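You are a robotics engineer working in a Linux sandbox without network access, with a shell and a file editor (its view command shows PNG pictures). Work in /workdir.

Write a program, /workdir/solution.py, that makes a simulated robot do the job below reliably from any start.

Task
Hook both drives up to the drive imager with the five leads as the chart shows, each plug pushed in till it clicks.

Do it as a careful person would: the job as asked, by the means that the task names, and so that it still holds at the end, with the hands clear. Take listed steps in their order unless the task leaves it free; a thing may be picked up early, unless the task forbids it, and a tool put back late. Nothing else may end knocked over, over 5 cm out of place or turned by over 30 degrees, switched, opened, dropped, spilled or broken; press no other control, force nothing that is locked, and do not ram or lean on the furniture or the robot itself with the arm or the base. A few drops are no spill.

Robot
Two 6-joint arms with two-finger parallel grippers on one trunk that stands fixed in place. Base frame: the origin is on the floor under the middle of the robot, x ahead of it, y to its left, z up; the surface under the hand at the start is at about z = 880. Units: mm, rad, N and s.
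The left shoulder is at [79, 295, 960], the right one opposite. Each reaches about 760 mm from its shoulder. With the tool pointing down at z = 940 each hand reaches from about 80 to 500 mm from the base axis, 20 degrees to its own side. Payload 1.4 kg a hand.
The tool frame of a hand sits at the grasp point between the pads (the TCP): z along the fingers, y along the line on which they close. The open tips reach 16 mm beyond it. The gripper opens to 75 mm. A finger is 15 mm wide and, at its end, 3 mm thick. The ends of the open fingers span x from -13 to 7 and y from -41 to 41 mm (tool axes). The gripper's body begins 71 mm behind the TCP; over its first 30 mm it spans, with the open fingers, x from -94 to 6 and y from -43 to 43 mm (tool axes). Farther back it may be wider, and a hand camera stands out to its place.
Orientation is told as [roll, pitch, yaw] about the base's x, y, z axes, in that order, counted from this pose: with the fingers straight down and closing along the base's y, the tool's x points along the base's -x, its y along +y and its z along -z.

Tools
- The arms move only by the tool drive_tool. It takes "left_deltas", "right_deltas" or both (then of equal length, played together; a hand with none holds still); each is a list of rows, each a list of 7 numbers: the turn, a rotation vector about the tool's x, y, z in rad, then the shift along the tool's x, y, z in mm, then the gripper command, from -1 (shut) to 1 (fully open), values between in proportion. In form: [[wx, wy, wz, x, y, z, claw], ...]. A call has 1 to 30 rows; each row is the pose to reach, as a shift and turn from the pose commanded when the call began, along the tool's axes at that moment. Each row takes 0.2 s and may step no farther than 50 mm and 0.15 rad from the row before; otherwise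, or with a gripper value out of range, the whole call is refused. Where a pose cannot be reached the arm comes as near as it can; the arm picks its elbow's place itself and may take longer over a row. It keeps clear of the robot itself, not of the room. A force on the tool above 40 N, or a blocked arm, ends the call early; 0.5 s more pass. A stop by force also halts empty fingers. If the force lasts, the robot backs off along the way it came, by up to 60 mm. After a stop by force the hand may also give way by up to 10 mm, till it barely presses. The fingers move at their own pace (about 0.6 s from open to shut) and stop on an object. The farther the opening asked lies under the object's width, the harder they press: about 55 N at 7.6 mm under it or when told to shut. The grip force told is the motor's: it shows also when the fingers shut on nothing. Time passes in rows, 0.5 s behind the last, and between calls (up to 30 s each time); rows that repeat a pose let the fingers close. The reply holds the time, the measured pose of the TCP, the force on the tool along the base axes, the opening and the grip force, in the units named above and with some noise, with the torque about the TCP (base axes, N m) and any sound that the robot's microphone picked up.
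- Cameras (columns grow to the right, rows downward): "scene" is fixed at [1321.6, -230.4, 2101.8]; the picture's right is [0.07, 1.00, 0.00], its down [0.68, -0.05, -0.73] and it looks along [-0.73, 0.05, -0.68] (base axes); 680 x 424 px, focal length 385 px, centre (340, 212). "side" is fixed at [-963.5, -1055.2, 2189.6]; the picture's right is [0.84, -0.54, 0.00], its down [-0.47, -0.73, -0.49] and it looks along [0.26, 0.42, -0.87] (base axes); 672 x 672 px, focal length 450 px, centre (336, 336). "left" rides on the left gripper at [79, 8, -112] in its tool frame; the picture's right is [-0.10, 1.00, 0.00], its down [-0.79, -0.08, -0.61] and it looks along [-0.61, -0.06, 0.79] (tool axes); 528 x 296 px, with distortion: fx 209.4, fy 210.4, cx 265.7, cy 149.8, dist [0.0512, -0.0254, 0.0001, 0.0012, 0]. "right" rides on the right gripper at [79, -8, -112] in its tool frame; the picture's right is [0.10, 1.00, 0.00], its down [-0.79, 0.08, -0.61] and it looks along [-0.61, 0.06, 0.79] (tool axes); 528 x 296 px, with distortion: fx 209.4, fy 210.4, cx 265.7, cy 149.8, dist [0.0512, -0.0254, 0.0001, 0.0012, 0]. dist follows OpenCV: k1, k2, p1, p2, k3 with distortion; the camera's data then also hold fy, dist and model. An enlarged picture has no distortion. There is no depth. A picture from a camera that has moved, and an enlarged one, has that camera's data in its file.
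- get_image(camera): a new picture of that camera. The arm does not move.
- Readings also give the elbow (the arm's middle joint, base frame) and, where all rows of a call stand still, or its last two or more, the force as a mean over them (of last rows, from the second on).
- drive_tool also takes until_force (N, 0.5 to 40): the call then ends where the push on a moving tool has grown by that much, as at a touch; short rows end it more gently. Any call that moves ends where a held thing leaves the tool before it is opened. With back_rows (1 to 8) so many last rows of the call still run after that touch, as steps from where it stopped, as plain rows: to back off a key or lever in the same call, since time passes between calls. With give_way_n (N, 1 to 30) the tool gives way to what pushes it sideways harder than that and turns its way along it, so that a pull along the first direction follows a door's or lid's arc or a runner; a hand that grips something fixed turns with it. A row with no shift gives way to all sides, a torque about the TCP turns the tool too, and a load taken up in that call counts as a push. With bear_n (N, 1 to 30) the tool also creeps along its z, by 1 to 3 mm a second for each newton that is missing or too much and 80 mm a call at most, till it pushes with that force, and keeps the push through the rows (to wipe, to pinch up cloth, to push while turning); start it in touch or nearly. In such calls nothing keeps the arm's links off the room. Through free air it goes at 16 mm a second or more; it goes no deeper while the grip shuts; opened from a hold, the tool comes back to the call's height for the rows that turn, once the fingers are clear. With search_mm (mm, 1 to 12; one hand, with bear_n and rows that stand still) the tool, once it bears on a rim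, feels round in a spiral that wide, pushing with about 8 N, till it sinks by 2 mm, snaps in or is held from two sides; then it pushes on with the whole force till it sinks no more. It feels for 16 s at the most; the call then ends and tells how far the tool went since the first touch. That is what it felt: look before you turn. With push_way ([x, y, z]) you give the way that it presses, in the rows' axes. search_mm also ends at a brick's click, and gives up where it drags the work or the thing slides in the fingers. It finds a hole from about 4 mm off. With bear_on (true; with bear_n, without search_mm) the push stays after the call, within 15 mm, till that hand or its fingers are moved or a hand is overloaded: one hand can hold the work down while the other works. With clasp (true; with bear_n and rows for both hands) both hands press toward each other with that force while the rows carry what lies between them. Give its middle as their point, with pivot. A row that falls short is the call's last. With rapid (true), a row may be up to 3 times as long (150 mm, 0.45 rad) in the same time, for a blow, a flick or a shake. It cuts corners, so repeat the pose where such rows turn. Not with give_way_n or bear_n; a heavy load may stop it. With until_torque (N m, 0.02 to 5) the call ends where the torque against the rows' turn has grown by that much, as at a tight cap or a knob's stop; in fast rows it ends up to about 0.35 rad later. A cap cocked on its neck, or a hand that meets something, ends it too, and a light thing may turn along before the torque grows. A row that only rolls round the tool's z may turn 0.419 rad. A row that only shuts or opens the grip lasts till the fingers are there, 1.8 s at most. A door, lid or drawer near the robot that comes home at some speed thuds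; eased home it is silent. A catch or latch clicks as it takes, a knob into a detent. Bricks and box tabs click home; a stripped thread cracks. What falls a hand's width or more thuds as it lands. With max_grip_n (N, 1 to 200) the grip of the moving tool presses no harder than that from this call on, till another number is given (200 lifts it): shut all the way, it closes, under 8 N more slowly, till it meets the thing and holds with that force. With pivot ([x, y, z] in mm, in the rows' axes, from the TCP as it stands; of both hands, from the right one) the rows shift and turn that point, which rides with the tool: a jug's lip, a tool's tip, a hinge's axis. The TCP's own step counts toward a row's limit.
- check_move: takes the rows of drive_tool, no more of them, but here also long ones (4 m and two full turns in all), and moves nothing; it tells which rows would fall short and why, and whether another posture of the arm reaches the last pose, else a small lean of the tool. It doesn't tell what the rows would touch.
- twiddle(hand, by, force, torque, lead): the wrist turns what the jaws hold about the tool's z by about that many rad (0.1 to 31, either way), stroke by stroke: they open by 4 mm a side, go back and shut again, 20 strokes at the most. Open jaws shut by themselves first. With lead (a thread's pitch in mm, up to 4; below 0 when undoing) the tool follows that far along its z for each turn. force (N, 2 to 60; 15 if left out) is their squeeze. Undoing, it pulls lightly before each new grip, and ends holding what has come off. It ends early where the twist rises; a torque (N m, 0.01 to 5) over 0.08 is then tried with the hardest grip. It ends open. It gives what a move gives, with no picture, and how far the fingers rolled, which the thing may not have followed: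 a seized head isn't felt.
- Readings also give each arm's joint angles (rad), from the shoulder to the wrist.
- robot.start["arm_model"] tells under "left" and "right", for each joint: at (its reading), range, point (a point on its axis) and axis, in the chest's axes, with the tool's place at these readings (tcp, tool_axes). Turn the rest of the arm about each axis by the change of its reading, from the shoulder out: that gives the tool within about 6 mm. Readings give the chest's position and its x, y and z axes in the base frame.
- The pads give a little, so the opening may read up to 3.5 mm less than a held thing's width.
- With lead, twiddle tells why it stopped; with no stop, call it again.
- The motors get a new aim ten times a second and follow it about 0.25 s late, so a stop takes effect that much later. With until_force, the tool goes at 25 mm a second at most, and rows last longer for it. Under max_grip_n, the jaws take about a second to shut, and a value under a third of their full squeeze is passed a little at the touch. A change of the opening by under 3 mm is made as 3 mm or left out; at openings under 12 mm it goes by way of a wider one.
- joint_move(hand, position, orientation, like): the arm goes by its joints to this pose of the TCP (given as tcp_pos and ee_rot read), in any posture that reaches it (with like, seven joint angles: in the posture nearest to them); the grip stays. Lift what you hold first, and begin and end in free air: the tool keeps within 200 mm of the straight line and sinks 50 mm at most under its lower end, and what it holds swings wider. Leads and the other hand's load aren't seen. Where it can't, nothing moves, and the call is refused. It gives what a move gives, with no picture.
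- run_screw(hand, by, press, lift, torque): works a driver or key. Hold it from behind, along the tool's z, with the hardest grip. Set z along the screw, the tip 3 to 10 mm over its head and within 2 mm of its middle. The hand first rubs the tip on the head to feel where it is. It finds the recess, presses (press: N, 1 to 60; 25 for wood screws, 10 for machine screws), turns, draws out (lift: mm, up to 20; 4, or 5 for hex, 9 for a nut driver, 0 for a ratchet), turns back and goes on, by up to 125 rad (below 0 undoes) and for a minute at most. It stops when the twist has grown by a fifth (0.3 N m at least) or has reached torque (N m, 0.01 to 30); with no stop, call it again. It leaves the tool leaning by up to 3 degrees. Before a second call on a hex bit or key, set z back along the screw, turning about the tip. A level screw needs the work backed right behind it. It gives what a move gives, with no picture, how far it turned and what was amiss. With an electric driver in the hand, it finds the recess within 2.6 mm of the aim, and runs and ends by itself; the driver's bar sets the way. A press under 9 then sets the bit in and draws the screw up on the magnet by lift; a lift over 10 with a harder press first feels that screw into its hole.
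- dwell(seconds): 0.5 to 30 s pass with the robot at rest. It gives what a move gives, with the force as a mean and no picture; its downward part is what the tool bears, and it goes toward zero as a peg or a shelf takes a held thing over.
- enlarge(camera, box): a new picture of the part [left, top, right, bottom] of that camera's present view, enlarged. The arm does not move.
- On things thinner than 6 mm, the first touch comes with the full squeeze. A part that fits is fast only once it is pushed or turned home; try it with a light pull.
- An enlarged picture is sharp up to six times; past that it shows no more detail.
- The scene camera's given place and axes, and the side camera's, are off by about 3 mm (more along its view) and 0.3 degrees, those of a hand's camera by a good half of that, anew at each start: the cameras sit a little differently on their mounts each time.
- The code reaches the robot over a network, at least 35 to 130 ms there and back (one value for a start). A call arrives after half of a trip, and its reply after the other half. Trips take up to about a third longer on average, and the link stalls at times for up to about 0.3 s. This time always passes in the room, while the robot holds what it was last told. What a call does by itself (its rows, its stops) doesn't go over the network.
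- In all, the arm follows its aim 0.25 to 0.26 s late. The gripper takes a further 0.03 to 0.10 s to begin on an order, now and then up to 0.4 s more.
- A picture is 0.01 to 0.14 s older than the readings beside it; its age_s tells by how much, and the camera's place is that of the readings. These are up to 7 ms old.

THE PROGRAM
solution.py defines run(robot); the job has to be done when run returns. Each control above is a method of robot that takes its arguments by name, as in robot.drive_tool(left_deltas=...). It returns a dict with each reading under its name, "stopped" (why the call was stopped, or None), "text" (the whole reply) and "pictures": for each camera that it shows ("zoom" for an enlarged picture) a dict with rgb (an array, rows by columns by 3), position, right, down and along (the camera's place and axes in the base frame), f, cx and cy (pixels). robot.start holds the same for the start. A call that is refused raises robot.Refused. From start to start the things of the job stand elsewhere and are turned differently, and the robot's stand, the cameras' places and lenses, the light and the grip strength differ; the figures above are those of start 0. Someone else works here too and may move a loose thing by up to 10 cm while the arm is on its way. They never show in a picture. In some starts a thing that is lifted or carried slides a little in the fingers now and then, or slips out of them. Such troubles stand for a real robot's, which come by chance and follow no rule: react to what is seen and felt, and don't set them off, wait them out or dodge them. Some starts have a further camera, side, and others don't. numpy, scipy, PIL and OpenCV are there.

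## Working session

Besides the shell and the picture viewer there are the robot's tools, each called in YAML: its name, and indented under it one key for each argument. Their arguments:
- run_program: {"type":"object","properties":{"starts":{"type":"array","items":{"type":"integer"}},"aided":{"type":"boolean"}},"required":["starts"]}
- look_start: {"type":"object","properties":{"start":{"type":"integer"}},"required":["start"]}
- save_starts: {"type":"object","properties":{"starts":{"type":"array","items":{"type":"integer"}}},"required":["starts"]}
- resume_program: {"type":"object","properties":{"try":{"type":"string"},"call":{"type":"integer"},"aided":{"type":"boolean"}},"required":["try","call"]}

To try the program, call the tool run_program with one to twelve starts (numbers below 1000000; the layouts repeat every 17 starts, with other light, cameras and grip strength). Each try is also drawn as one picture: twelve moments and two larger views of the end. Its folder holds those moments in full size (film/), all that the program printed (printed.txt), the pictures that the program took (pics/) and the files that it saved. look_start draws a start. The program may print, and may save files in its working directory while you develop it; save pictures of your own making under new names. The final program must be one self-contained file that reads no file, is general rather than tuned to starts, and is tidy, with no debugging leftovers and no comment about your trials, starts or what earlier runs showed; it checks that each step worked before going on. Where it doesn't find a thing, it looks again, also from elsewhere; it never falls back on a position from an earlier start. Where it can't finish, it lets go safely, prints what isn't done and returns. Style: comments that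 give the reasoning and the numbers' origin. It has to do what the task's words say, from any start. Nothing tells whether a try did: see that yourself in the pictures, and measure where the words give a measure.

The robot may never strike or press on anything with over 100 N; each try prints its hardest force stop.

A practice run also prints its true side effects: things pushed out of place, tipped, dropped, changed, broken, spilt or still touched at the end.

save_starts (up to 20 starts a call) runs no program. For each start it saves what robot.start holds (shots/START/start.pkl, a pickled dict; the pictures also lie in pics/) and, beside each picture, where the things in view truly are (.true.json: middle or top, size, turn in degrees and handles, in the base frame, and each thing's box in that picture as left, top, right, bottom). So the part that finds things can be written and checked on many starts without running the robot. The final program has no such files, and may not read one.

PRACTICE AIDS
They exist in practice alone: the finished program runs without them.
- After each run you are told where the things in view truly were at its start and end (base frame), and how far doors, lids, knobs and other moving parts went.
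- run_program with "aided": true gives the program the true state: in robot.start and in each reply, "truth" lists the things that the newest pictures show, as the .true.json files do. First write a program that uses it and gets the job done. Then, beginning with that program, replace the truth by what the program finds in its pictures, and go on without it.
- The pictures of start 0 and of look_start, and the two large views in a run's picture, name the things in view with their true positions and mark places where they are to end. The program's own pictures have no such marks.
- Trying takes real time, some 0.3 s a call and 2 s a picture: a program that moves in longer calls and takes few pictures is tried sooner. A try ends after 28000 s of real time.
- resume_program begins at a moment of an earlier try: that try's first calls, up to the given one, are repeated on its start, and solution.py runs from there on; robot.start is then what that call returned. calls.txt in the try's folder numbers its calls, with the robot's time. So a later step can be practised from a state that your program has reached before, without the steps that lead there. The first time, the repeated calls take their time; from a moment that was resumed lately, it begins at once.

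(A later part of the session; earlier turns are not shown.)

```bash
cd /workdir && cat src/c_arm.py
```

```text
# ---------------------------------------------------------------- one arm

# The finger's pad in the tool's x and z, from its outline in the hand camera's picture.
PAD = np.array([(7, 15), (-5, 15), (-15, 2), (-25, -15), (-36, -35), (-94, -62), (10, -62)], float)
LENS = {"f": 209.4, "centre": np.array([265.7, 149.8]), "size": np.array([528, 296])}
BENCH_Z = 740.0
FIRST_SPREAD = np.array([0.04, 0.02, 0.02, 0.05, 0.05, 0.05, 20, 20, 10, 1.5, 1.5, 1.5])
DRIFT = np.r_[np.full(3, 0.001), np.full(3, 0.002), np.full(3, 0.3), np.zeros(3)]   # from look to look
PLAY = np.r_[np.full(3, 0.005), np.full(3, 1.0)]   # what sag and backlash add to the camera's pose


def hand_points(opening):
    """Points on the fingers, the gripper's body and the camera (tool frame)."""
    pad = np.vstack([np.linspace(a, b, 6) for a, b in zip(PAD, np.roll(PAD, -1, axis=0))])
    fingers = [(x, side * y, z) for x, z in pad for side in (1, -1)
               for y in (opening / 2, opening / 2 + 3 + 0.36 * (15 - z))]
    body = block(np.linspace(-94, 10, 5), np.linspace(-55, 55, 5), (-71, -130, -200))
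    return np.vstack([fingers, body, block((65, 95), (-24, 24), (-127, -97))])


def keeps_clear(heights, tool, opening):
    points = apply(tool, hand_points(opening))
    return np.all(points[:, 2] > read_plan(heights, points) - 5)


class Arm:
    """Moves one hand in the bench frame and learns, from pictures of the devices, how its
    readings differ from where it truly is."""

    def __init__(self, robot, side):
        self.robot, self.side, self.sign = robot, side, 1 if side == "left" else -1
        self.reply = robot.start
        self.told = self.read()
        self.opening = self.reply[side + "_width"]
        self.mount = inv(self.read()) @ camera_pose(robot.start["pictures"][side])
        # Errors of the six joint readings (rad), the bench origin in the base frame and the
        # camera's error on its mount (mm), with their covariance.
        self.errors = np.zeros(12)
        self.spread = np.diag(FIRST_SPREAD**2)
        self.play = np.eye(4)            # what these left unexplained at the last look (tool frame)
        self.mat = None
        self.aim = np.array([0.0, 1.5])   # how far beyond a socket to aim: the joints' friction lands it low

    def get(self, name):
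        return np.array(self.reply[f"{self.side}_{name}"])

    def read(self):
        return pose(turn("xyz", self.get("ee_rot")) @ DOWN, self.get("tcp_pos"))

    def true_from(self, read):
        return shift(*-self.errors[6:9]) @ forward(self.sign, inverse(self.sign, read)[0] + self.errors[:6]) @ self.play

    def joints_for(self, tool):
        q, stretch = inverse(self.sign, shift(*self.errors[6:9]) @ tool @ inv(self.play))
        return q - self.errors[:6], stretch

    def read_for(self, tool):
        return forward(self.sign, self.joints_for(tool)[0])

    def tool(self):
        return self.true_from(self.read())

    def camera_on_tool(self):
        return shift(*self.errors[9:]) @ self.mount

    def slack(self, tool):
        """How far inside the arm's reach a pose lies (rad; 250 mm of stretch count as one)."""
        q, stretch = self.joints_for(tool)
        return min((q - JOINT_LOW).min(), (JOINT_HIGH - q).min(), (MOST_STRETCH - stretch) / 250)

    def eased(self, tool):
        """The pose with its fingers leant outward as far as the wrist's range and the reach ask."""
        x, y, _ = tool[:3, 3] + self.errors[6:9] - arm_root(self.sign)
        axis = np.array([y, -x, 0]) / np.hypot(x, y)
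        for _ in range(25):
            q, stretch = self.joints_for(tool)
            excess = max((q[3] - JOINT_HIGH[3]) / 2, (stretch - MOST_STRETCH) / 300)
            if excess <= 0:
                break
            tool = pose(Rotation.from_rotvec(axis * min(excess + 0.002, 0.1)).as_matrix() @ tool[:3, :3], tool[:3, 3])
        return tool

    def rows_between(self, start, goal, speed):
        """Readings along a straight line, the wrist's joints turning evenly, within a row's limits."""
        q0, q1 = self.joints_for(start)[0], self.joints_for(goal)[0]
        count = 1
        while True:
            rows = [self.read_for(self.eased(pose(self.true_from(forward(self.sign, q0 + (q1 - q0) * share))[:3, :3],
                                                  (start + (goal - start) * share)[:3, 3])))
                    for share in np.linspace(0, 1, count + 1)[1:-1]] + [self.read_for(goal)]
            steps = np.array([untwist(inv(a) @ b) for a, b in zip([self.read_for(start)] + rows, rows)])
            pace = max(np.linalg.norm(steps[:, :3], axis=1).max() / 0.13, np.linalg.norm(steps[:, 3:], axis=1).max() / 42)
            if pace <= speed or count > 200:
                return rows
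            count = int(np.ceil(count * pace / speed))

    def move(self, *goals, opening=None, hold=1, speed=1.0, smooth=False):
        """Pass through these poses and hold the last for some rows. False if the robot stopped."""
        goals = [self.true_from(self.told), *map(self.eased, goals)]
        path = [row for start, goal in zip(goals, goals[1:]) for row in self.rows_between(start, goal, speed)]
        if smooth:    # a mean over 4 rows, one swing of a hanging lead, doesn't set it swinging
            joints = np.array([inverse(self.sign, T)[0] for T in [self.told] * 3 + path + path[-1:] * 3])
            path = [forward(self.sign, joints[k:k + 4].mean(0)) for k in range(len(joints) - 3)]
        path += [self.read_for(goals[-1])] * hold
        self.opening = self.opening if opening is None else opening
        for first in range(0, len(path), 30):
            part = path[first:first + 30]
            self.reply = self.robot.drive_tool(**self.rows(part))
            self.told = part[-1]
            if self.reply["stopped"]:
                log("STOP", self.reply["stopped"])  #dbg
                self.told = self.read()
                return False
        return True

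    def rows(self, reads):
        claw = float(self.opening / 37.5 - 1)
        return {self.side + "_deltas": [[*map(float, untwist(inv(self.told) @ T)), claw] for T in reads]}

    def free_of_itself(self, *tools):
        """Whether the robot's own body lets the hand pass through these poses."""
        try:
            reply = self.robot.check_move(**self.rows([self.read_for(self.eased(T)) for T in tools]))
        except self.robot.Refused:
            return False
        if "would fall short" in reply["text"]: log("   check:", reply["text"][:150])  #dbg
        return "would fall short" not in reply["text"]

    def travel(self, *goals, **options):
        """Move through free air. Rows are told from the last command, so after a row that fell
        short the arm is sent to a pose by its joints, which makes the two agree again."""
        arrived = self.move(*goals, **options)
        if np.linalg.norm((self.told - self.read())[:3, 3]) > 12:
            log("RESYNC", (self.told - self.read())[:3, 3])  #dbg
            self.told, arrived = self.read(), False
            try:
                self.reply = self.robot.joint_move(hand=self.side, position=self.get("tcp_pos").tolist(),
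                                                   orientation=self.get("ee_rot").tolist(),
                                                   like=self.get("joint angles").tolist())
            except self.robot.Refused:
                pass
        return arrived

    def touch_down(self, tool):
        """Go down to a pose at the mat, slowly for the last 8 mm, making up for the present lag."""
        tool = shift(*(self.true_from(self.told) - self.tool())[:2, 3], 0) @ tool
        self.move(*(shift(z=z) @ tool for z in (16, 11, 8, 6, 4, 2, 0)), speed=0.3)
        return self.tool()[2, 3] - tool[2, 3]

    def folded(self, outward):
        """Drawn in and raised: the whole hand is then more than 370 mm above the bench."""
        bearing = self.sign * outward
        place = arm_root(self.sign) + [190 * np.cos(bearing), 190 * np.sin(bearing), 180]
        return self.true_from(tool_pose(place, bearing, 0.6))

    def park(self):
        """Fold the arm first and only then swing it, so that it passes over what stands by."""
        if np.linalg.norm((self.true_from(self.told) - self.folded(0.4))[:3, 3]) > 20:
            x, y, _ = self.told[:3, 3] - arm_root(self.sign)
            self.move(self.folded(max(0.0, self.sign * np.arctan2(y, x))), self.folded(0.4), opening=75, hold=0)

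    def hidden_by_hand(self, view):
        """A mask of what the fingers and the gripper's body cover in this hand's picture."""
        inner = self.get("width") / 2 - 1.5
        fingers = [[(x + dx, side * y, z + 2) for x, z in PAD for dx in (2, -2)
                    for y in (inner, inner + 6.5 + 0.36 * (15 - z))] for side in (1, -1)]
        tool = view.camera @ inv(self.camera_on_tool())
        return view.covered_by(apply(tool, solid) for solid in fingers + [block((-96, 8), (-60, 60), (-75, -62))])

    def look(self, at=None, width=None):
        """A picture of the whole view, or of a patch this wide (mm) round a point."""
        box = np.r_[0, 0, LENS["size"]]
        if at is not None:
            point = apply(inv(self.tool() @ self.camera_on_tool()), at)
            half = LENS["size"] / 2 * np.clip(width * LENS["f"] / point[2] / LENS["size"][0], 1 / 6, 1)
            middle = np.clip(LENS["centre"] + LENS["f"] * point[:2] / point[2], half, LENS["size"] - half)
            box = np.r_[middle - half, middle + half]
        picture = self.robot.enlarge(camera=self.side, box=[int(round(b)) for b in box])["pictures"]["zoom"]
        read = camera_pose(picture) @ inv(self.mount)
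        view = View(picture, self.true_from(read) @ self.camera_on_tool(), self.mat)
        view.read = read
        return view

    def calibrate(self, view, hidden=()):
        """Pin the view to the devices and learn from it. Tells whether they were recognised."""
        def camera(errors):
            tool = shift(*-errors[6:9]) @ forward(self.sign, joints + errors[:6])
            return tool @ shift(*errors[9:]) @ self.mount

        joints, guess = inverse(self.sign, view.read)[0], view.camera
        view.camera = camera(self.errors)
        self.spread = self.spread + np.diag(DRIFT**2)
        J = np.array([untwist(inv(view.camera) @ camera(self.errors + d)) / 1e-4 for d in np.eye(12) * 1e-4]).T
        spread = J @ self.spread @ J.T + np.diag(PLAY**2)
        fit = fit_devices(view, spread, np.maximum(self.hidden_by_hand(view), view.covered_by(hidden)))
        if fit is None or fit[2] < 0.55:
            log("calibrate failed", fit and fit[2])  #dbg
            view.camera = guess
            return False
        # A Kalman filter's step.
        error = untwist(inv(view.camera) @ fit[0])
        gain = self.spread @ J.T @ np.linalg.inv(spread)
        left = np.linalg.inv(np.linalg.inv(spread) + fit[1])
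        log("  cal", self.side, np.round(fit[2], 2), np.round(np.degrees(error[:3]), 2), np.round(error[3:], 1))  #dbg
        self.errors = self.errors + gain @ error
        self.spread = self.spread - gain @ (spread - left) @ gain.T
        self.play = self.camera_on_tool() @ inv(camera(self.errors)) @ fit[0] @ inv(self.camera_on_tool())
        view.camera = fit[0]
        return True

    def find_devices(self):
        """Look for the devices from above, from further places if need be."""
        for x, y, yaw in ((450, 170, 0.0), (450, 40, -0.3), (360, 170, 0.0), (480, 280, 0.0), (380, 20, -0.3)):
            self.errors, self.play, self.mat = np.r_[np.zeros(8), BENCH_Z, np.zeros(3)], np.eye(4), None
            self.spread = np.diag(FIRST_SPREAD**2)
            self.move(tool_pose((x, self.sign * y, 230), self.sign * yaw, 0.0))
            view = self.look()
            x, y, yaw, score = labels_in(view)
            log("labels", self.side, x, y, yaw, score)  #dbg
            # A turn of the devices on the bench is the same as an error of the arm's first joint.
            root = arm_root(self.sign) * [1, 1, 0]
            self.errors[0], self.mat = self.sign * yaw, view.mat
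            self.errors[6:9] = root + turn("z", -yaw) @ ([x, y, BENCH_Z] - root)
            if score > 0.25 and self.calibrate(self.look((20, 0, 40), 560)):
                # A single view tells turns from shifts only poorly: stay open to the next ones.
                self.spread += np.diag(FIRST_SPREAD**2) / 16
                return True
        return False

    def look_over(self, plan, x, y):
        """Add a patch of 560 x 300 mm round this point to the plan, seen from 335 mm up in the
        upper part of the picture, which the fingers don't hide."""
        tool = tool_pose((x - 150, np.clip(y, UPSTAND_Y + 110, None), 335), 0, 0)
        for _ in range(3):
            tool = self.eased(tool_pose(tool[:3, 3], 0, 0))
            camera = tool @ self.camera_on_tool()
            ray = camera[:3, :3] @ (0, -0.36, 1)
            tool[0, 3] += x - camera[0, 3] + ray[0] * camera[2, 3] / ray[2]
        self.travel(tool, opening=75)
        self.calibrate(self.look(), plan.seated)
        view = self.look((x, y, 0), 560)
        plan.add(view, self.hidden_by_hand(view))
```

```bash
cd /workdir && cat src/d_skill.py
```

```text
# ---------------------------------------------------------------- carrying a lead by its cord

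PLUG_LENGTH = BOOT_LENGTH + 2 * HALF_BODY + TIP_LENGTH
FINGER_TIP = 16.0
LANDING_X = -38.0          # where the hanging plugs touch down, clear of the devices' fronts
LAID_PLUGS = [(x, y) for x in (-90, -70, -50, -30) for y in (38, -38)]     # where they end, about the lead's middle


def lean_of(tool):
    return np.arccos(-tool[2, 2])


class CordGrip:
    """A way to pinch a cord: the tool's pose, and how much cord hangs on the longer side."""

    def __init__(self, arm, point, yaw, longer):
        self.arm, self.point, self.longer = arm, point, longer
        self.tool = tool_pose((*point, FINGER_TIP), yaw, 0)
        for _ in range(2):      # a leaning finger touches with its rear corner
            rot = arm.eased(pose(turn("z", yaw) @ DOWN, self.tool[:3, 3]))[:3, :3]
            self.tool = pose(rot, (*point, 0) - rot @ (1 + 6 * np.clip(-5 * rot[2, 0], -1, 1), 0, FINGER_TIP))
        self.lay_yaw = self.cost = None

    def lay_path(self, y):
        """Over the site, down till the plugs touch, then back and down as fast as cord is paid out."""
        hanging = FINGER_TIP + self.longer + PLUG_LENGTH - 12
        end = max(LANDING_X - hanging + 12, -243)
        spots = [(LANDING_X, hanging + 65), (LANDING_X, hanging), (LANDING_X - 22, hanging - 12),
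                 (LANDING_X - 65, hanging - 47), (end + 38, 70), (end, 23)]
        return [self.arm.eased(tool_pose((x, y, z), self.lay_yaw, 0)) for x, z in spots]


def cord_grips(arm, lead, plan, avoid):
    """The ways in which this arm can take a lead near the middle of its cord, the best first."""
    heights, clearance, inland = plan.heights(), plan.clearance(lead), distance_to(~plan.mat)
    grips = []
    for cord in lead.cords:
        ways = np.unwrap(np.arctan2(*np.diff(cord, axis=0).T[::-1]))
        for k in range(7, min(len(cord) - 2, 27), 2):
            point, way = cord[k], ways[k - 1:k + 1].mean()
            room = read_plan(clearance, [point])[0]
            if room < 9 or read_plan(inland, [point])[0] < 3:
                continue
            for reverse, skew in itertools.product((0, np.pi), (0, 0.4, -0.4)):
                grip = CordGrip(arm, point, way + reverse + skew, max(k * STRIDE, CORD_LENGTH - k * STRIDE))
                lean, uneven = lean_of(grip.tool), abs(grip.tool[2, 1])
                if arm.slack(grip.tool) < -0.02 or lean > 0.7 or uneven > 0.22 or not keeps_clear(heights, grip.tool, 22):
                    continue
                # Laid with the same turn of its U, the lead keeps the same side up.
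                same_side = wrap(-np.sign(ways[-1] - ways[0] + 1e-9) * np.pi / 2 + reverse)
                grip.lay_yaw = -arm.sign * np.pi / 2
                grip.cost = (grip.longer - CORD_LENGTH / 2 + 40 * lean + 100 * uneven + 25 * abs(skew)
                             + 6 * max(0, 16 - room) + 60 * (abs(same_side - grip.lay_yaw) > 1)
                             + 80 * sum(np.linalg.norm(point - spot) < 30 for spot in avoid))
                grips.append(grip)
    return sorted(grips, key=lambda grip: grip.cost)


def cord_offset(arm, colour, tool, point):
    """How far beside this point, along the fingers' closing line, the cord runs; None if it doesn't."""
    view = arm.look((*point, CORD_RADIUS), 130)
    across, along = tool[:2, 1] / np.linalg.norm(tool[:2, 1]), turn("z", np.pi / 2)[:2, :2] @ tool[:2, 1]
    steps = np.arange(-14, 14.1, 0.5)
    spots = point + steps[:, None, None] * across + np.array([-2, 0, 2])[:, None] * along
    found = sample(view.maps[colour], view.project(np.insert(spots, 2, CORD_RADIUS, axis=2))).mean(1)
    found = ndimage.uniform_filter1d(found, 9)
    best = (found - 0.01 * np.abs(steps)).argmax()
    return steps[best] * across if found[best] > 0.4 else None


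def holds_cord(arm):
    """A cord reads about 2 mm in the shut fingers, nothing 0, and two cords over 5."""
    return 0.8 < arm.get("width") < 4.0


def carry(lead, grip, y):
    """Lift a lead by its cord till the plugs hang, and lay it down with them facing the devices."""
    arm, tool = grip.arm, grip.tool
    if not arm.travel(shift(z=130) @ tool, shift(z=30) @ tool, opening=22):
        return False
    offset = cord_offset(arm, lead.colour, tool, grip.point)
    log("   cord offset", offset)  #dbg
    if offset is not None:
        tool = shift(*offset, -2) @ tool
        arm.touch_down(tool); state(arm, "   down")  #dbg
        arm.move(opening=0, hold=4); state(arm, "   shut")  #dbg
    if offset is None or not holds_cord(arm):
        arm.move(opening=22, hold=2)
        arm.travel(shift(z=130) @ tool)
        return False
    path = grip.lay_path(y)
    # Rising toward the plugs lifts them from where they lie instead of dragging them.
    over = grip.point + 0.7 * (lead.middle - grip.point) * (lead.middle[0] < LANDING_X + 30)
    top = tool_pose((over[0], max(over[1], UPSTAND_Y + 125), path[0][2, 3]), grip.lay_yaw, 0)
    carried = (arm.move(shift(z=35) @ tool, speed=0.4, hold=0)
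               and arm.move(top, path[0], path[1], speed=0.6, smooth=True) and holds_cord(arm)
               and arm.move(*path[2:], speed=0.5))
    state(arm, "   laid")  #dbg
    arm.move(opening=30, hold=2)
    here = arm.tool()
    arm.travel(shift(z=max(0, 130 - here[2, 3])) @ here)
    return carried


# ---------------------------------------------------------------- taking a plug and pushing it home

NOSE = HALF_BODY + TIP_LENGTH
TILTS = (0.5, 0.62, 0.38, 0.74, 0.26)
# The joints give like springs (N mm / rad): measured from the lag behind the command under load.
STIFFNESS = np.array([80, 80, 80, 10, 10, 10]) * 1000.0


def plug_grip(plug, tilt):
    """The tool's pose on a plug's rear half, which leaves 6 mm between fingers and device when it
    is home. The fingers' ends are then 1 mm above the mat."""
    place = apply(plug, (-7, 0, 0))
    return tool_pose((*place[:2], place[2] - 4.5 + 15 * np.cos(tilt) + 7 * abs(np.sin(tilt))), heading(plug), tilt)


def seat_of(y):
    """The pose of a plug that is home in the socket at y."""
    return shift(-HALF_BODY, y, SOCKET_Z)


def plug_solid(plug, kind, margin):
    half = np.array([-1, 1])
    return apply(plug, block((-HALF_BODY - BOOT_LENGTH - margin, NOSE + margin),
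                             half * (WIDTH[kind] / 2 + margin), half * (THICKNESS / 2 + margin)))


def lies_flat(plug):
    return plug[2, 2] > 0.9


def tilt_for(arm, plug, kind, y, heights):
    """The hand's tilt with which it can take this plug and push it into the socket at y, if any."""
    for tilt in TILTS:
        tool = plug_grip(plug, tilt)
        if (arm.slack(tool) > 0 and arm.slack(plug_grip(seat_of(y), tilt)) > 0.05
                and keeps_clear(heights, tool, WIDTH[kind] + 10)):
            return tilt
    return None


def in_hand(arm, view, colour, held):
    """The plug's pose in the tool's frame, found anew from this guess; None if it isn't there."""
    tool = view.camera @ inv(arm.camera_on_tool())
    best = (None, 0.0)
    for turned, reach in ((0, 2), (0, 5), (0.3, 5), (-0.3, 5)):
        guess = tool @ held @ pose(turn("y", turned))
        spread = np.diag((np.array([0.02, 0.04, 0.02, 0.7, 0.4, 0.7]) * reach) ** 2)
        best = max(best, fit_plug(view, colour, guess, spread, reach), key=lambda fit: fit[1])
        if best[1] > 0.75:
            break
    log("    in hand", pstr(inv(tool) @ best[0]), round(best[1], 2))  #dbg
    return inv(tool) @ best[0] if best[1] > 0.55 else None


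def take_plug(arm, colour, plug, tilt, heights):
    """Pick a plug off the bench. Gives its pose in the tool's frame, or None."""
    width = WIDTH[KIND[colour]]
    tool = plug_grip(plug, tilt)
    if not arm.travel(shift(z=100) @ tool, shift(z=28) @ tool, opening=width + 22):
        return None
    # It may have been moved since the last look.
    found, share = plug_at(arm.look(plug[:3, 3], 100), colour, plug[:3, 3])
    log("   hover", found is not None and pstr(found), share)  #dbg
    if share > 0.6 and lies_flat(found) and abs(wrap(heading(found) - heading(plug))) < 0.4:
        tool = plug_grip(found, tilt)
        if keeps_clear(heights, tool, width + 10):
            arm.opening = width + 10
            short = arm.touch_down(tool); state(arm, "   down")  #dbg
            held = inv(arm.tool()) @ found
            if short < 4.5:
                arm.move(opening=0, hold=3); state(arm, "   shut")  #dbg
                # The pads give by about 1 mm; a cord pinched along with the plug would add 3.
                if -2.6 < arm.get("width") - width < 0.6:
                    held[1, 3] = 0
                    return held
                arm.move(opening=width + 10, hold=2)
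    arm.travel(shift(z=100) @ tool)
    return None


def pressing(arm, plug, held, force):
    """The command that keeps the held plug in this pose while it presses on with a force: the
    joints are sent as far beyond their places as their springs give under it."""
    tool = plug @ inv(held)
    q = arm.joints_for(tool)[0]
    read = forward(arm.sign, q) @ held
    torques = jacobian(arm.sign, q, apply(read, (NOSE, 0, 0)))[3:].T @ read[:3, 0] * force
    return arm.true_from(forward(arm.sign, q + torques / STIFFNESS))


def sight(arm, colour, held, y, seated):
    """See plug and socket in one picture. Gives the plug's pose in the hand and where its tip is,
    counted from the socket's mouth; None for both if either isn't recognised."""
    view = arm.look((-10, y, SOCKET_Z), 190)
    held = in_hand(arm, view, colour, held)
    if held is None:
        return None, None
    in_camera = inv(arm.camera_on_tool()) @ held
    if not arm.calibrate(view, seated + [plug_solid(view.camera @ in_camera, KIND[colour], 2)]):
        return None, None
    log("    tip", pstr(shift(0, -y, -SOCKET_Z) @ view.camera @ in_camera @ shift(NOSE)))  #dbg
    return arm.camera_on_tool() @ in_camera, apply(view.camera @ in_camera, (NOSE, 0, 0)) - (0, y, SOCKET_Z)


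def push_home(arm, colour, held, y, seated):
    """Bring the held plug to the socket at y and push till it clicks. Tells whether it did."""
    def aimed(depth, force=0.0):
        return pressing(arm, shift(depth - TIP_LENGTH, *arm.aim) @ seat_of(y), held, force)

    here = arm.tool()
    over = shift(z=36) @ aimed(-16)
    if not arm.move(shift(min(0, -45 - here[0, 3]), 0, 22) @ here, shift(z=over[2, 3] - here[2, 3]) @ here, over,
                    aimed(-13), speed=0.6):
        return False
    for attempt in range(8):
        held, tip = sight(arm, colour, held, y, seated)
        if held is None:
            return False
        # One unbroken run: started anew, the joints stick and jump. It ends leaning on with 4 N.
        arm.move(aimed(-12), *(aimed(d) for d in (-9, -6, -3, 0, 2)), *(aimed(2, f) for f in (1, 2.5, 4)))
        held, tip = sight(arm, colour, held, y, seated)
        if held is None:
            return False
        if np.abs(tip[1:]).max() < 1.3:
            for force in (14, 18, 22, 26, 30, 34):
                # Up and down again in one call, or the robot would take itself for blocked.
                arm.move(*(aimed(2, force * share) for share in (0.45, 0.7, 1, 1, 1, 0.7, 0.45)), aimed(2, 4))
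                log("   push", force, arm.reply.get("heard"), arm.reply["stopped"])  #dbg
                clicked = "snap" in str(arm.reply.get("heard"))
                held, tip = sight(arm, colour, held, y, seated)
                if clicked:
                    return True
                if held is None:
                    return False
                if tip[0] < 0.5 or arm.reply["stopped"]:
                    break
        arm.aim = arm.aim - 0.6 * np.clip(tip[1:], -4, 4)
        log("   aim", arm.aim)  #dbg
        arm.move(aimed(-13), speed=0.6)
    return False


def let_go(arm, kind):
    """Stop pressing, open a little, since other plugs are near, and rise."""
    here = arm.tool()
    arm.move(here, hold=0)
    arm.move(opening=WIDTH[kind] + 10, hold=3)
    arm.travel(shift(-2, 0, 20) @ here, shift(-20, 0, 70) @ here, speed=0.6)
```

```bash
cd /workdir && cat src/e_job.py src/dbg.py b.sh lib.py; ls runs/019_start1 runs/019_start1/* | head -60
```

```text
# ---------------------------------------------------------------- the job

# The chart's five leads, in an order in which each can be laid down between the cords that are
# already plugged in. Of each, the left socket comes first.
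CHART = [("blue", "imager target data", "target data"),
         ("green", "source serial", "imager source serial"),
         ("yellow", "imager target power", "target power"),
         ("yellow", "source power", "imager source power"),
         ("red", "source data", "imager source data")]


class Link:
    """A line of the chart."""

    def __init__(self, colour, *names):
        self.colour, self.kind, self.names = colour, KIND[colour], names
        self.sockets = [SOCKETS[name] for name in names]
        self.open = list(self.sockets)
        self.middle = np.mean(self.sockets)
        self.zone = self.sockets[1] - 25, self.sockets[0] + 25
        self.misses = 0


class Job:
    def __init__(self, robot):
        self.arms = [Arm(robot, "left"), Arm(robot, "right")]
        self.links = [Link(*line) for line in CHART]
        self.plan, self.loose = None, []
        self.avoid = []                 # places where a grip on a cord has failed

    def seated(self):
        return [plug_solid(seat_of(y), link.kind, 1.5) for link in self.links for y in link.sockets if y not in link.open]

    def arm_for(self, y):
        return self.arms[0 if y > 0 else 1]

    def use(self, arm):
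        for other in self.arms:
            if other is not arm:
                other.park()
        return arm

    def look_at(self, *patches):
        for x, y in patches:
            self.use(self.arm_for(y)).look_over(self.plan, x, y)
        colours = {link.colour for link in self.links if link.open}
        self.loose = [lead for colour in sorted(colours) for lead in self.plan.loose(colour)]
        show(self)  #dbg

    def lead_for(self, link):
        """The loose lead that serves this link: of its colour, and nearer to it than to the other such link."""
        def distance(lead, to):
            return np.hypot(lead.middle[0], lead.middle[1] - to.middle)

        rivals = [other for other in self.links if other.colour == link.colour and other.open]
        leads = [lead for lead in self.loose if lead.colour == link.colour]
        if len(leads) < len(rivals):
            leads = [lead for lead in leads if min(rivals, key=lambda to: distance(lead, to)) is link]
        return min(leads, key=lambda lead: distance(lead, link), default=None)

    def survey(self, link):
        """Look till the link's lead is found: in front of the devices, then beside and behind them."""
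        side = np.sign(link.middle)
        front = [(-130, 210 * side), (-130, -210 * side)]
        rounds = [[(-130, link.middle)], front] if len(link.open) == 1 else [front[::-1]]
        rounds += [[(130, 350 * side)], [(-60, 400 * side), (-130, 30 * side)], [(130, -350 * side)],
                   [(200, 240 * side), (200, -240 * side)]]
        self.plan = Plan(self.seated())
        for count, patches in enumerate(rounds):
            self.look_at(*patches)
            lead = self.lead_for(link)
            if lead and (len(lead.plugs) >= len(link.open) or count >= 2):
                return lead
        return None

    def in_the_way(self, link, lead):
        """The other loose lead to move first, if any: one that lies on this or before its sockets."""
        others = [other for other in self.loose if other is not lead]
        blocking = [other for other in others if self.plan.lies_on(other, lead)]
        blocking += [other for other in others if other.lies_in((-240, 0), link.zone)]
        if not blocking:
            return None
        return next((other for other in others if other is not blocking[0] and self.plan.lies_on(other, blocking[0])),
                    blocking[0])

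    def site_costs(self, lead, link, serving):
        """For each place along the bench's front, how bad it is for laying this lead down."""
        clearance, sites = self.plan.clearance(lead), {}
        before = self.links[:self.links.index(link)]
        for y in np.arange(UPSTAND_Y + 110, 450, 8):
            room = read_plan(clearance, np.add(LAID_PLUGS, (0, y))).min() - WIDTH[link.kind] / 2
            cost = max(link.sockets[1] + 20 - y, y - link.sockets[0] + 20, 0) + 0.15 * abs(y - link.middle)
            cost += 0.5 * max(0, 24 - room) ** 2
            cost += 200 * sum(other.lies_in((-245, -10), (y - 58, y + 58)) for other in self.loose if other is not lead)
            if link is not serving:
                cost = 0.3 * cost + 0.7 * (0.5 * max(0, 24 - room) ** 2)
                cost += sum((2000 if other is serving else 150) * (other.zone[0] - 55 < y < other.zone[1] + 55)
                            for other in before if other.open)
            sites[y] = cost
        return sites

    def move_lead(self, lead, serving):
        """Carry a lead toward its sockets, or out of the way of the link that is being served."""
        link = min((link for link in self.links if link.colour == lead.colour and link.open),
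                   key=lambda link: abs(link.middle - lead.middle[1]))
        link = serving if lead is self.lead_for(serving) else link
        sites = sorted(self.site_costs(lead, link, serving).items(), key=lambda site: site[1])
        options = []
        for arm in self.arms:
            grips = cord_grips(arm, lead, self.plan, self.avoid)
            for grip in grips[:1] + grips[4:20:5]:
                for y, cost in sites:
                    path = grip.lay_path(y)
                    if all(arm.slack(T) > -0.02 and lean_of(T) < 0.75 for T in path):
                        options.append((cost + grip.cost + 40 * lean_of(path[1]), grip, y))
                        break
        for cost, grip, y in sorted(options, key=lambda option: option[0]):
            arm = self.use(grip.arm)
            if arm.free_of_itself(shift(z=130) @ grip.tool, grip.tool, *grip.lay_path(y)):
                log("CARRY", lead.colour, lead.middle, "by", arm.side, "at", grip.point, "longer", grip.longer, "lean", round(lean_of(grip.tool), 2), "to", y, "cost", round(grip.cost), round(cost))  #dbg
                if not carry(lead, grip, y):
                    log("  CARRY FAILED")  #dbg
                    self.avoid.append(grip.point)
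                return True
        log("NO CARRY", lead.colour, lead.middle, len(options))  #dbg
        return False

    def next_plug(self, link, lead):
        """The plug that can go straight into its socket: it, the socket and the hand's tilt."""
        arm, heights = self.arm_for(link.middle), self.plan.heights()
        plugs = sorted(lead.plugs, key=lambda plug: -plug[1, 3])
        if len(plugs) != len(link.open):
            return None
        tilts = [tilt_for(arm, plug, link.kind, y, heights) if lies_flat(plug) else None for plug, y in zip(plugs, link.open)]
        if None in tilts:
            return None
        if len(plugs) == 1:
            return plugs[0], link.open[0], tilts[0]
        clearance = self.plan.clearance(lead)
        fingers = [apply(plug, block((-16, -4), np.array([-1, 1]) * (WIDTH[link.kind] / 2 + 4), (0,))) for plug in plugs]
        if max(abs(heading(plug)) for plug in plugs) > 0.8 or read_plan(clearance, np.vstack(fingers)).min() < 2:
            return None
        # The plug that stays must end neither under the first one nor be dragged by it.
        options = []
        for k, way in ((0, -1), (1, 1)):
            x, y = plugs[1 - k][:2, 3] - (0, link.open[k])
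            if way * y > 32 and np.hypot(x, y) < 205 and x < -30:
                options.append((np.hypot(x, y), k))
        return (plugs[min(options)[1]], link.open[min(options)[1]], tilts[min(options)[1]]) if options else None

    def plug_in(self, link, plug, y, tilt):
        arm = self.use(self.arm_for(link.middle))
        log("PLUG", link.colour, pstr(plug), "to", y, "tilt", tilt)  #dbg
        held = take_plug(arm, link.colour, plug, tilt, self.plan.heights())
        if held is None:
            return False
        if push_home(arm, link.colour, held, y, self.seated()):
            link.open.remove(y)
            let_go(arm, link.kind)
            return True
        raise RuntimeError("push failed")

    def connect(self, link):
        for _ in range(14):
            lead = self.survey(link)
            if lead is None:
                return
            other = self.in_the_way(link, lead) if len(link.open) == 2 else None
            step = None if other else self.next_plug(link, lead)
            if step:
                self.plug_in(link, *step)
            elif len(link.open) == 1:
                raise RuntimeError("awkward second plug " + " ".join(map(pstr, lead.plugs)))
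            elif not self.move_lead(other or lead, link):
                return
            if not link.open:
                return


def run(robot):
    robot = Rec(robot)  #dbg
    job = Job(robot)
    for arm in job.arms:
        arm.park()
    try:
        if all(job.use(arm).find_devices() for arm in job.arms):
            for link in job.links:
                log("=====", link.names)  #dbg
                job.connect(link)
    except RuntimeError as e:
        log("ERROR", e)
        return
    for arm in job.arms:
        arm.park()
    log("RESULT", [link.open for link in job.links])  #dbg

import json, pickle, builtins
np.set_printoptions(suppress=True, linewidth=200, precision=2)
def log(*a):
    with open('log.txt','a') as f: builtins.print(*a,file=f)
class Rec:
    def __init__(s,robot): s.robot=robot; s.start=robot.start; s.Refused=robot.Refused; s.n=0
    def __getattr__(s,name):
        def f(**kw):
            r=getattr(s.robot,name)(**kw); s.n+=1; s.last=r
            with open('rec.jsonl','a') as fh:
                fh.write(json.dumps({'n':s.n,'call':name,'kw':kw,'r':{k:v for k,v in r.items() if k not in('pictures','text')},'text':r['text'][:300]},default=lambda o:o.tolist())+'\n')
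            return r
        return f
def state(A,tag=''):
    T=A.tool(); e=Rotation.from_matrix(T[:3,:3]@DOWN).as_euler('ZYX',degrees=True)
    q=inverse(A.sign,A.read())[0]; qt=inverse(A.sign,A.told)[0]
    extra={k:v for k,v in A.reply.items() if not k.startswith(('left','right','chest','pictures','text','clock','stopped','truth','arm_model','stops so far'))}
    log(A.robot.n,tag,A.side,T[:3,3].round(1),e.round(1),'cmd-read',(A.told-A.read())[:3,3].round(1),'dq',np.round((qt-q)*1000).astype(int),'F',A.get('wrist_force'),'M',A.get('ft_torque'),'w',A.get('width'),A.get('finger_force'),A.reply['stopped'] or '',extra or '')
def outside(robot,X,r,cams=('scene',)):
    for cam in cams:
        p=robot.start['pictures'][cam] if cam in robot.start['pictures'] else robot.get_image(camera=cam)['pictures'][cam]
        d=np.array(X,float)-p['position']; u,v=p['cx']+p['f']*(d@p['right'])/(d@p['along']), p['cy']+p['f']*(d@p['down'])/(d@p['along'])
        h=r*p['f']/np.linalg.norm(d); H,W=p['rgb'].shape[:2]
        robot.enlarge(camera=cam,box=[int(max(0,u-h)),int(max(0,v-h*H/W)),int(min(W,u+h)),int(min(H,v+h*H/W))])
def pstr(T):
    return f"{T[:3,3].round(1)} ypr {Rotation.from_matrix(T[:3,:3]).as_euler('ZYX',degrees=True).round(1)}"
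def overlay(view,plugs,name=None,k=2,devices=False):
    im=cv2.resize(view.rgb[:,:,::-1].astype(np.uint8),None,fx=k,fy=k,interpolation=cv2.INTER_CUBIC)
    for colour,T,*rest in plugs:
        _,uv,_,c=plug_outline(view,T,KIND[colour])
        for p,cc in zip(uv,c): cv2.circle(im,tuple(np.clip((p*k-0.5)*8,-9e4,9e4).round().astype(int).tolist()),7,(255,255,255) if cc else (255,0,255),-1,cv2.LINE_AA,3)
        if rest: cv2.putText(im,'%.2f'%rest[0],tuple(np.clip(view.project(T[:3,3])*k,-9e3,9e3).astype(int).tolist()),0,0.4,(255,255,0),1)
    if devices:
        for p in device_edges_in(view,view.camera,np.zeros(view.size[::-1],np.float32))[1]: cv2.circle(im,tuple(((p*k-0.5)*8).round().astype(int).tolist()),6,(0,255,0),-1,cv2.LINE_AA,3)
    if name: cv2.imwrite(name,im)
    return im
def keep(view,name):
    with open(name+'.pkl','wb') as f: pickle.dump({'rgb':view.rgb.astype(np.uint8),'f':view.f,'cx':view.centre[0],'cy':view.centre[1],'camera':view.camera,'mat':view.mat,'hidden':getattr(view,'hidden',np.zeros(1)).astype(bool)},f)
def draw_plan(P,plugs=(),cords=(),name=None,marks=()):
    im=np.zeros(P.grain.shape+(3,),np.float32); im[P.grain<3]=40; im+=P.maps['mat'][...,None]*50
    for c,bgr in (('blue',(255,90,0)),('green',(0,220,0)),('red',(0,0,255)),('yellow',(0,220,220))):
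        m=P.maps[c][...,None]; im=im*(1-m)+m*np.array(bgr)
    im=im[::-1,::-1].astype(np.uint8).copy()
    def px(p): return tuple(int(round(8*a)) for a in ((GRID[0,-1,1]-p[1])/CELL,(GRID[-1,0,0]-p[0])/CELL))
    for c,T,*sh in plugs:
        w=WIDTH[KIND[c]]/2; pts=[px(p) for p in apply(T,[(-14,-w,0),(14,-w,0),(24,0,0),(14,w,0),(-14,w,0)])]
        cv2.polylines(im,[np.array(pts)],True,(255,255,255) if abs(T[2,2])>0.8 else (255,0,255),1,cv2.LINE_AA,3)
        if sh: cv2.putText(im,'%d'%(100*sh[0]),tuple(a//8+4 for a in pts[2]),0,0.33,(255,255,255))
    for c in cords:
        for p in c: cv2.circle(im,px(p),8,(255,255,255),-1,cv2.LINE_AA,3)
    for p in marks: cv2.circle(im,px(p),40,(255,0,255),1,cv2.LINE_AA,3)
    if name: cv2.imwrite(name,im)
    return im
def show(job):
    n=job.arms[0].robot.n
    draw_plan(job.plan,[(l.colour,T) for l in job.loose for T in l.plugs],[c for l in job.loose for c in l.cords],'plan%03d.png'%n)
    log(n,'seen',' | '.join(l.colour+' '+' '.join('(%d,%d,%d%s)'%(T[0,3],T[1,3],np.degrees(heading(T)),'' if lies_flat(T) else ' SIDE') for T in l.plugs)+' %s'%[len(c)*6-6 for c in l.cords] for l in job.loose))
cd /workdir; cat src/a_geom.py src/b_view.py src/b2_plug.py src/b3_plan.py src/c_arm.py src/d_skill.py src/e_job.py src/dbg.py $1 > solution.py; python3 -c "import solution"
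import glob
exec(''.join(open(f).read() for f in ('src/a_geom.py','src/b_view.py','src/b2_plug.py','src/b3_plan.py','src/c_arm.py','src/d_skill.py','src/e_job.py','src/dbg.py')))
from mont import mont
def log(*a): print(*a)
def lv(f):
    d=pickle.load(open(f,'rb')); v=View(d,d['camera'],d.get('mat')); v.hidden=d.get('hidden',np.zeros(1)).astype(np.float32); return v
def plan_map(views,x0=-330,x1=330,y0=-620,y1=620,res=1.5,z=3):
    x,y=np.meshgrid(np.arange(x1,x0,-res),np.arange(y1,y0,-res),indexing='ij'); X=np.dstack([x,y,np.full(x.shape,z)])
    out=np.zeros(x.shape+(3,),np.float32); best=np.full(x.shape,-1e9)
    for v in views:
        P=apply(inv(v.camera),X); uv=v.pixels(P); ok=v.inside(uv,1)&(P[...,2]>20)
        ray=X-v.camera[:3,3]; q=-np.linalg.norm(ray,axis=2)/v.f*200-1000*(P[...,1]/P[...,2]>0.05); q[~ok]=-1e9
        m=q>best; out[m]=sample(v.rgb,uv)[m]; best[m]=q[m]
    im=out[:,:,::-1].astype(np.uint8).copy()
    for xx in range(-300,301,100): cv2.line(im,(0,int((x1-xx)/res)),(12,int((x1-xx)/res)),(0,255,255)); cv2.putText(im,str(xx),(14,int((x1-xx)/res)+4),0,0.35,(0,255,255))
    for yy in range(-600,601,100): cv2.line(im,(int((y1-yy)/res),im.shape[0]-8),(int((y1-yy)/res),im.shape[0]),(0,255,255)); cv2.putText(im,str(yy),(int((y1-yy)/res)-10,im.shape[0]-10),0,0.35,(0,255,255))
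    return im
runs/019_start1/calls.txt
runs/019_start1/film.png
runs/019_start1/log.txt
runs/019_start1/plan017.png
runs/019_start1/plan033.png
runs/019_start1/plan051.png
runs/019_start1/plan054.png
runs/019_start1/plan060.png
runs/019_start1/plan079.png
runs/019_start1/plan082.png
runs/019_start1/plan088.png
runs/019_start1/plan106.png
runs/019_start1/plan109.png
runs/019_start1/plan115.png
runs/019_start1/plan134.png
runs/019_start1/plan137.png
runs/019_start1/plan143.png
runs/019_start1/plan161.png
runs/019_start1/plan164.png
runs/019_start1/plan170.png
runs/019_start1/plan190.png
runs/019_start1/plan193.png
runs/019_start1/plan199.png
runs/019_start1/plan218.png
runs/019_start1/plan221.png
runs/019_start1/plan227.png
runs/019_start1/plan245.png
runs/019_start1/plan248.png
runs/019_start1/plan254.png
runs/019_start1/plan272.png
runs/019_start1/plan275.png
runs/019_start1/plan281.png
runs/019_start1/plan299.png
runs/019_start1/plan302.png
runs/019_start1/plan308.png
runs/019_start1/plan326.png
runs/019_start1/plan345.png
runs/019_start1/plan362.png
runs/019_start1/plan380.png
runs/019_start1/plan383.png
runs/019_start1/plan389.png
runs/019_start1/printed.txt
runs/019_start1/rec.jsonl
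runs/019_start1/solution.py

runs/019_start1:
calls.txt
film
film.png
log.txt
pics
plan017.png
plan033.png
plan051.png
plan054.png
plan060.png
plan079.png
plan082.png
plan088.png
plan106.png
```

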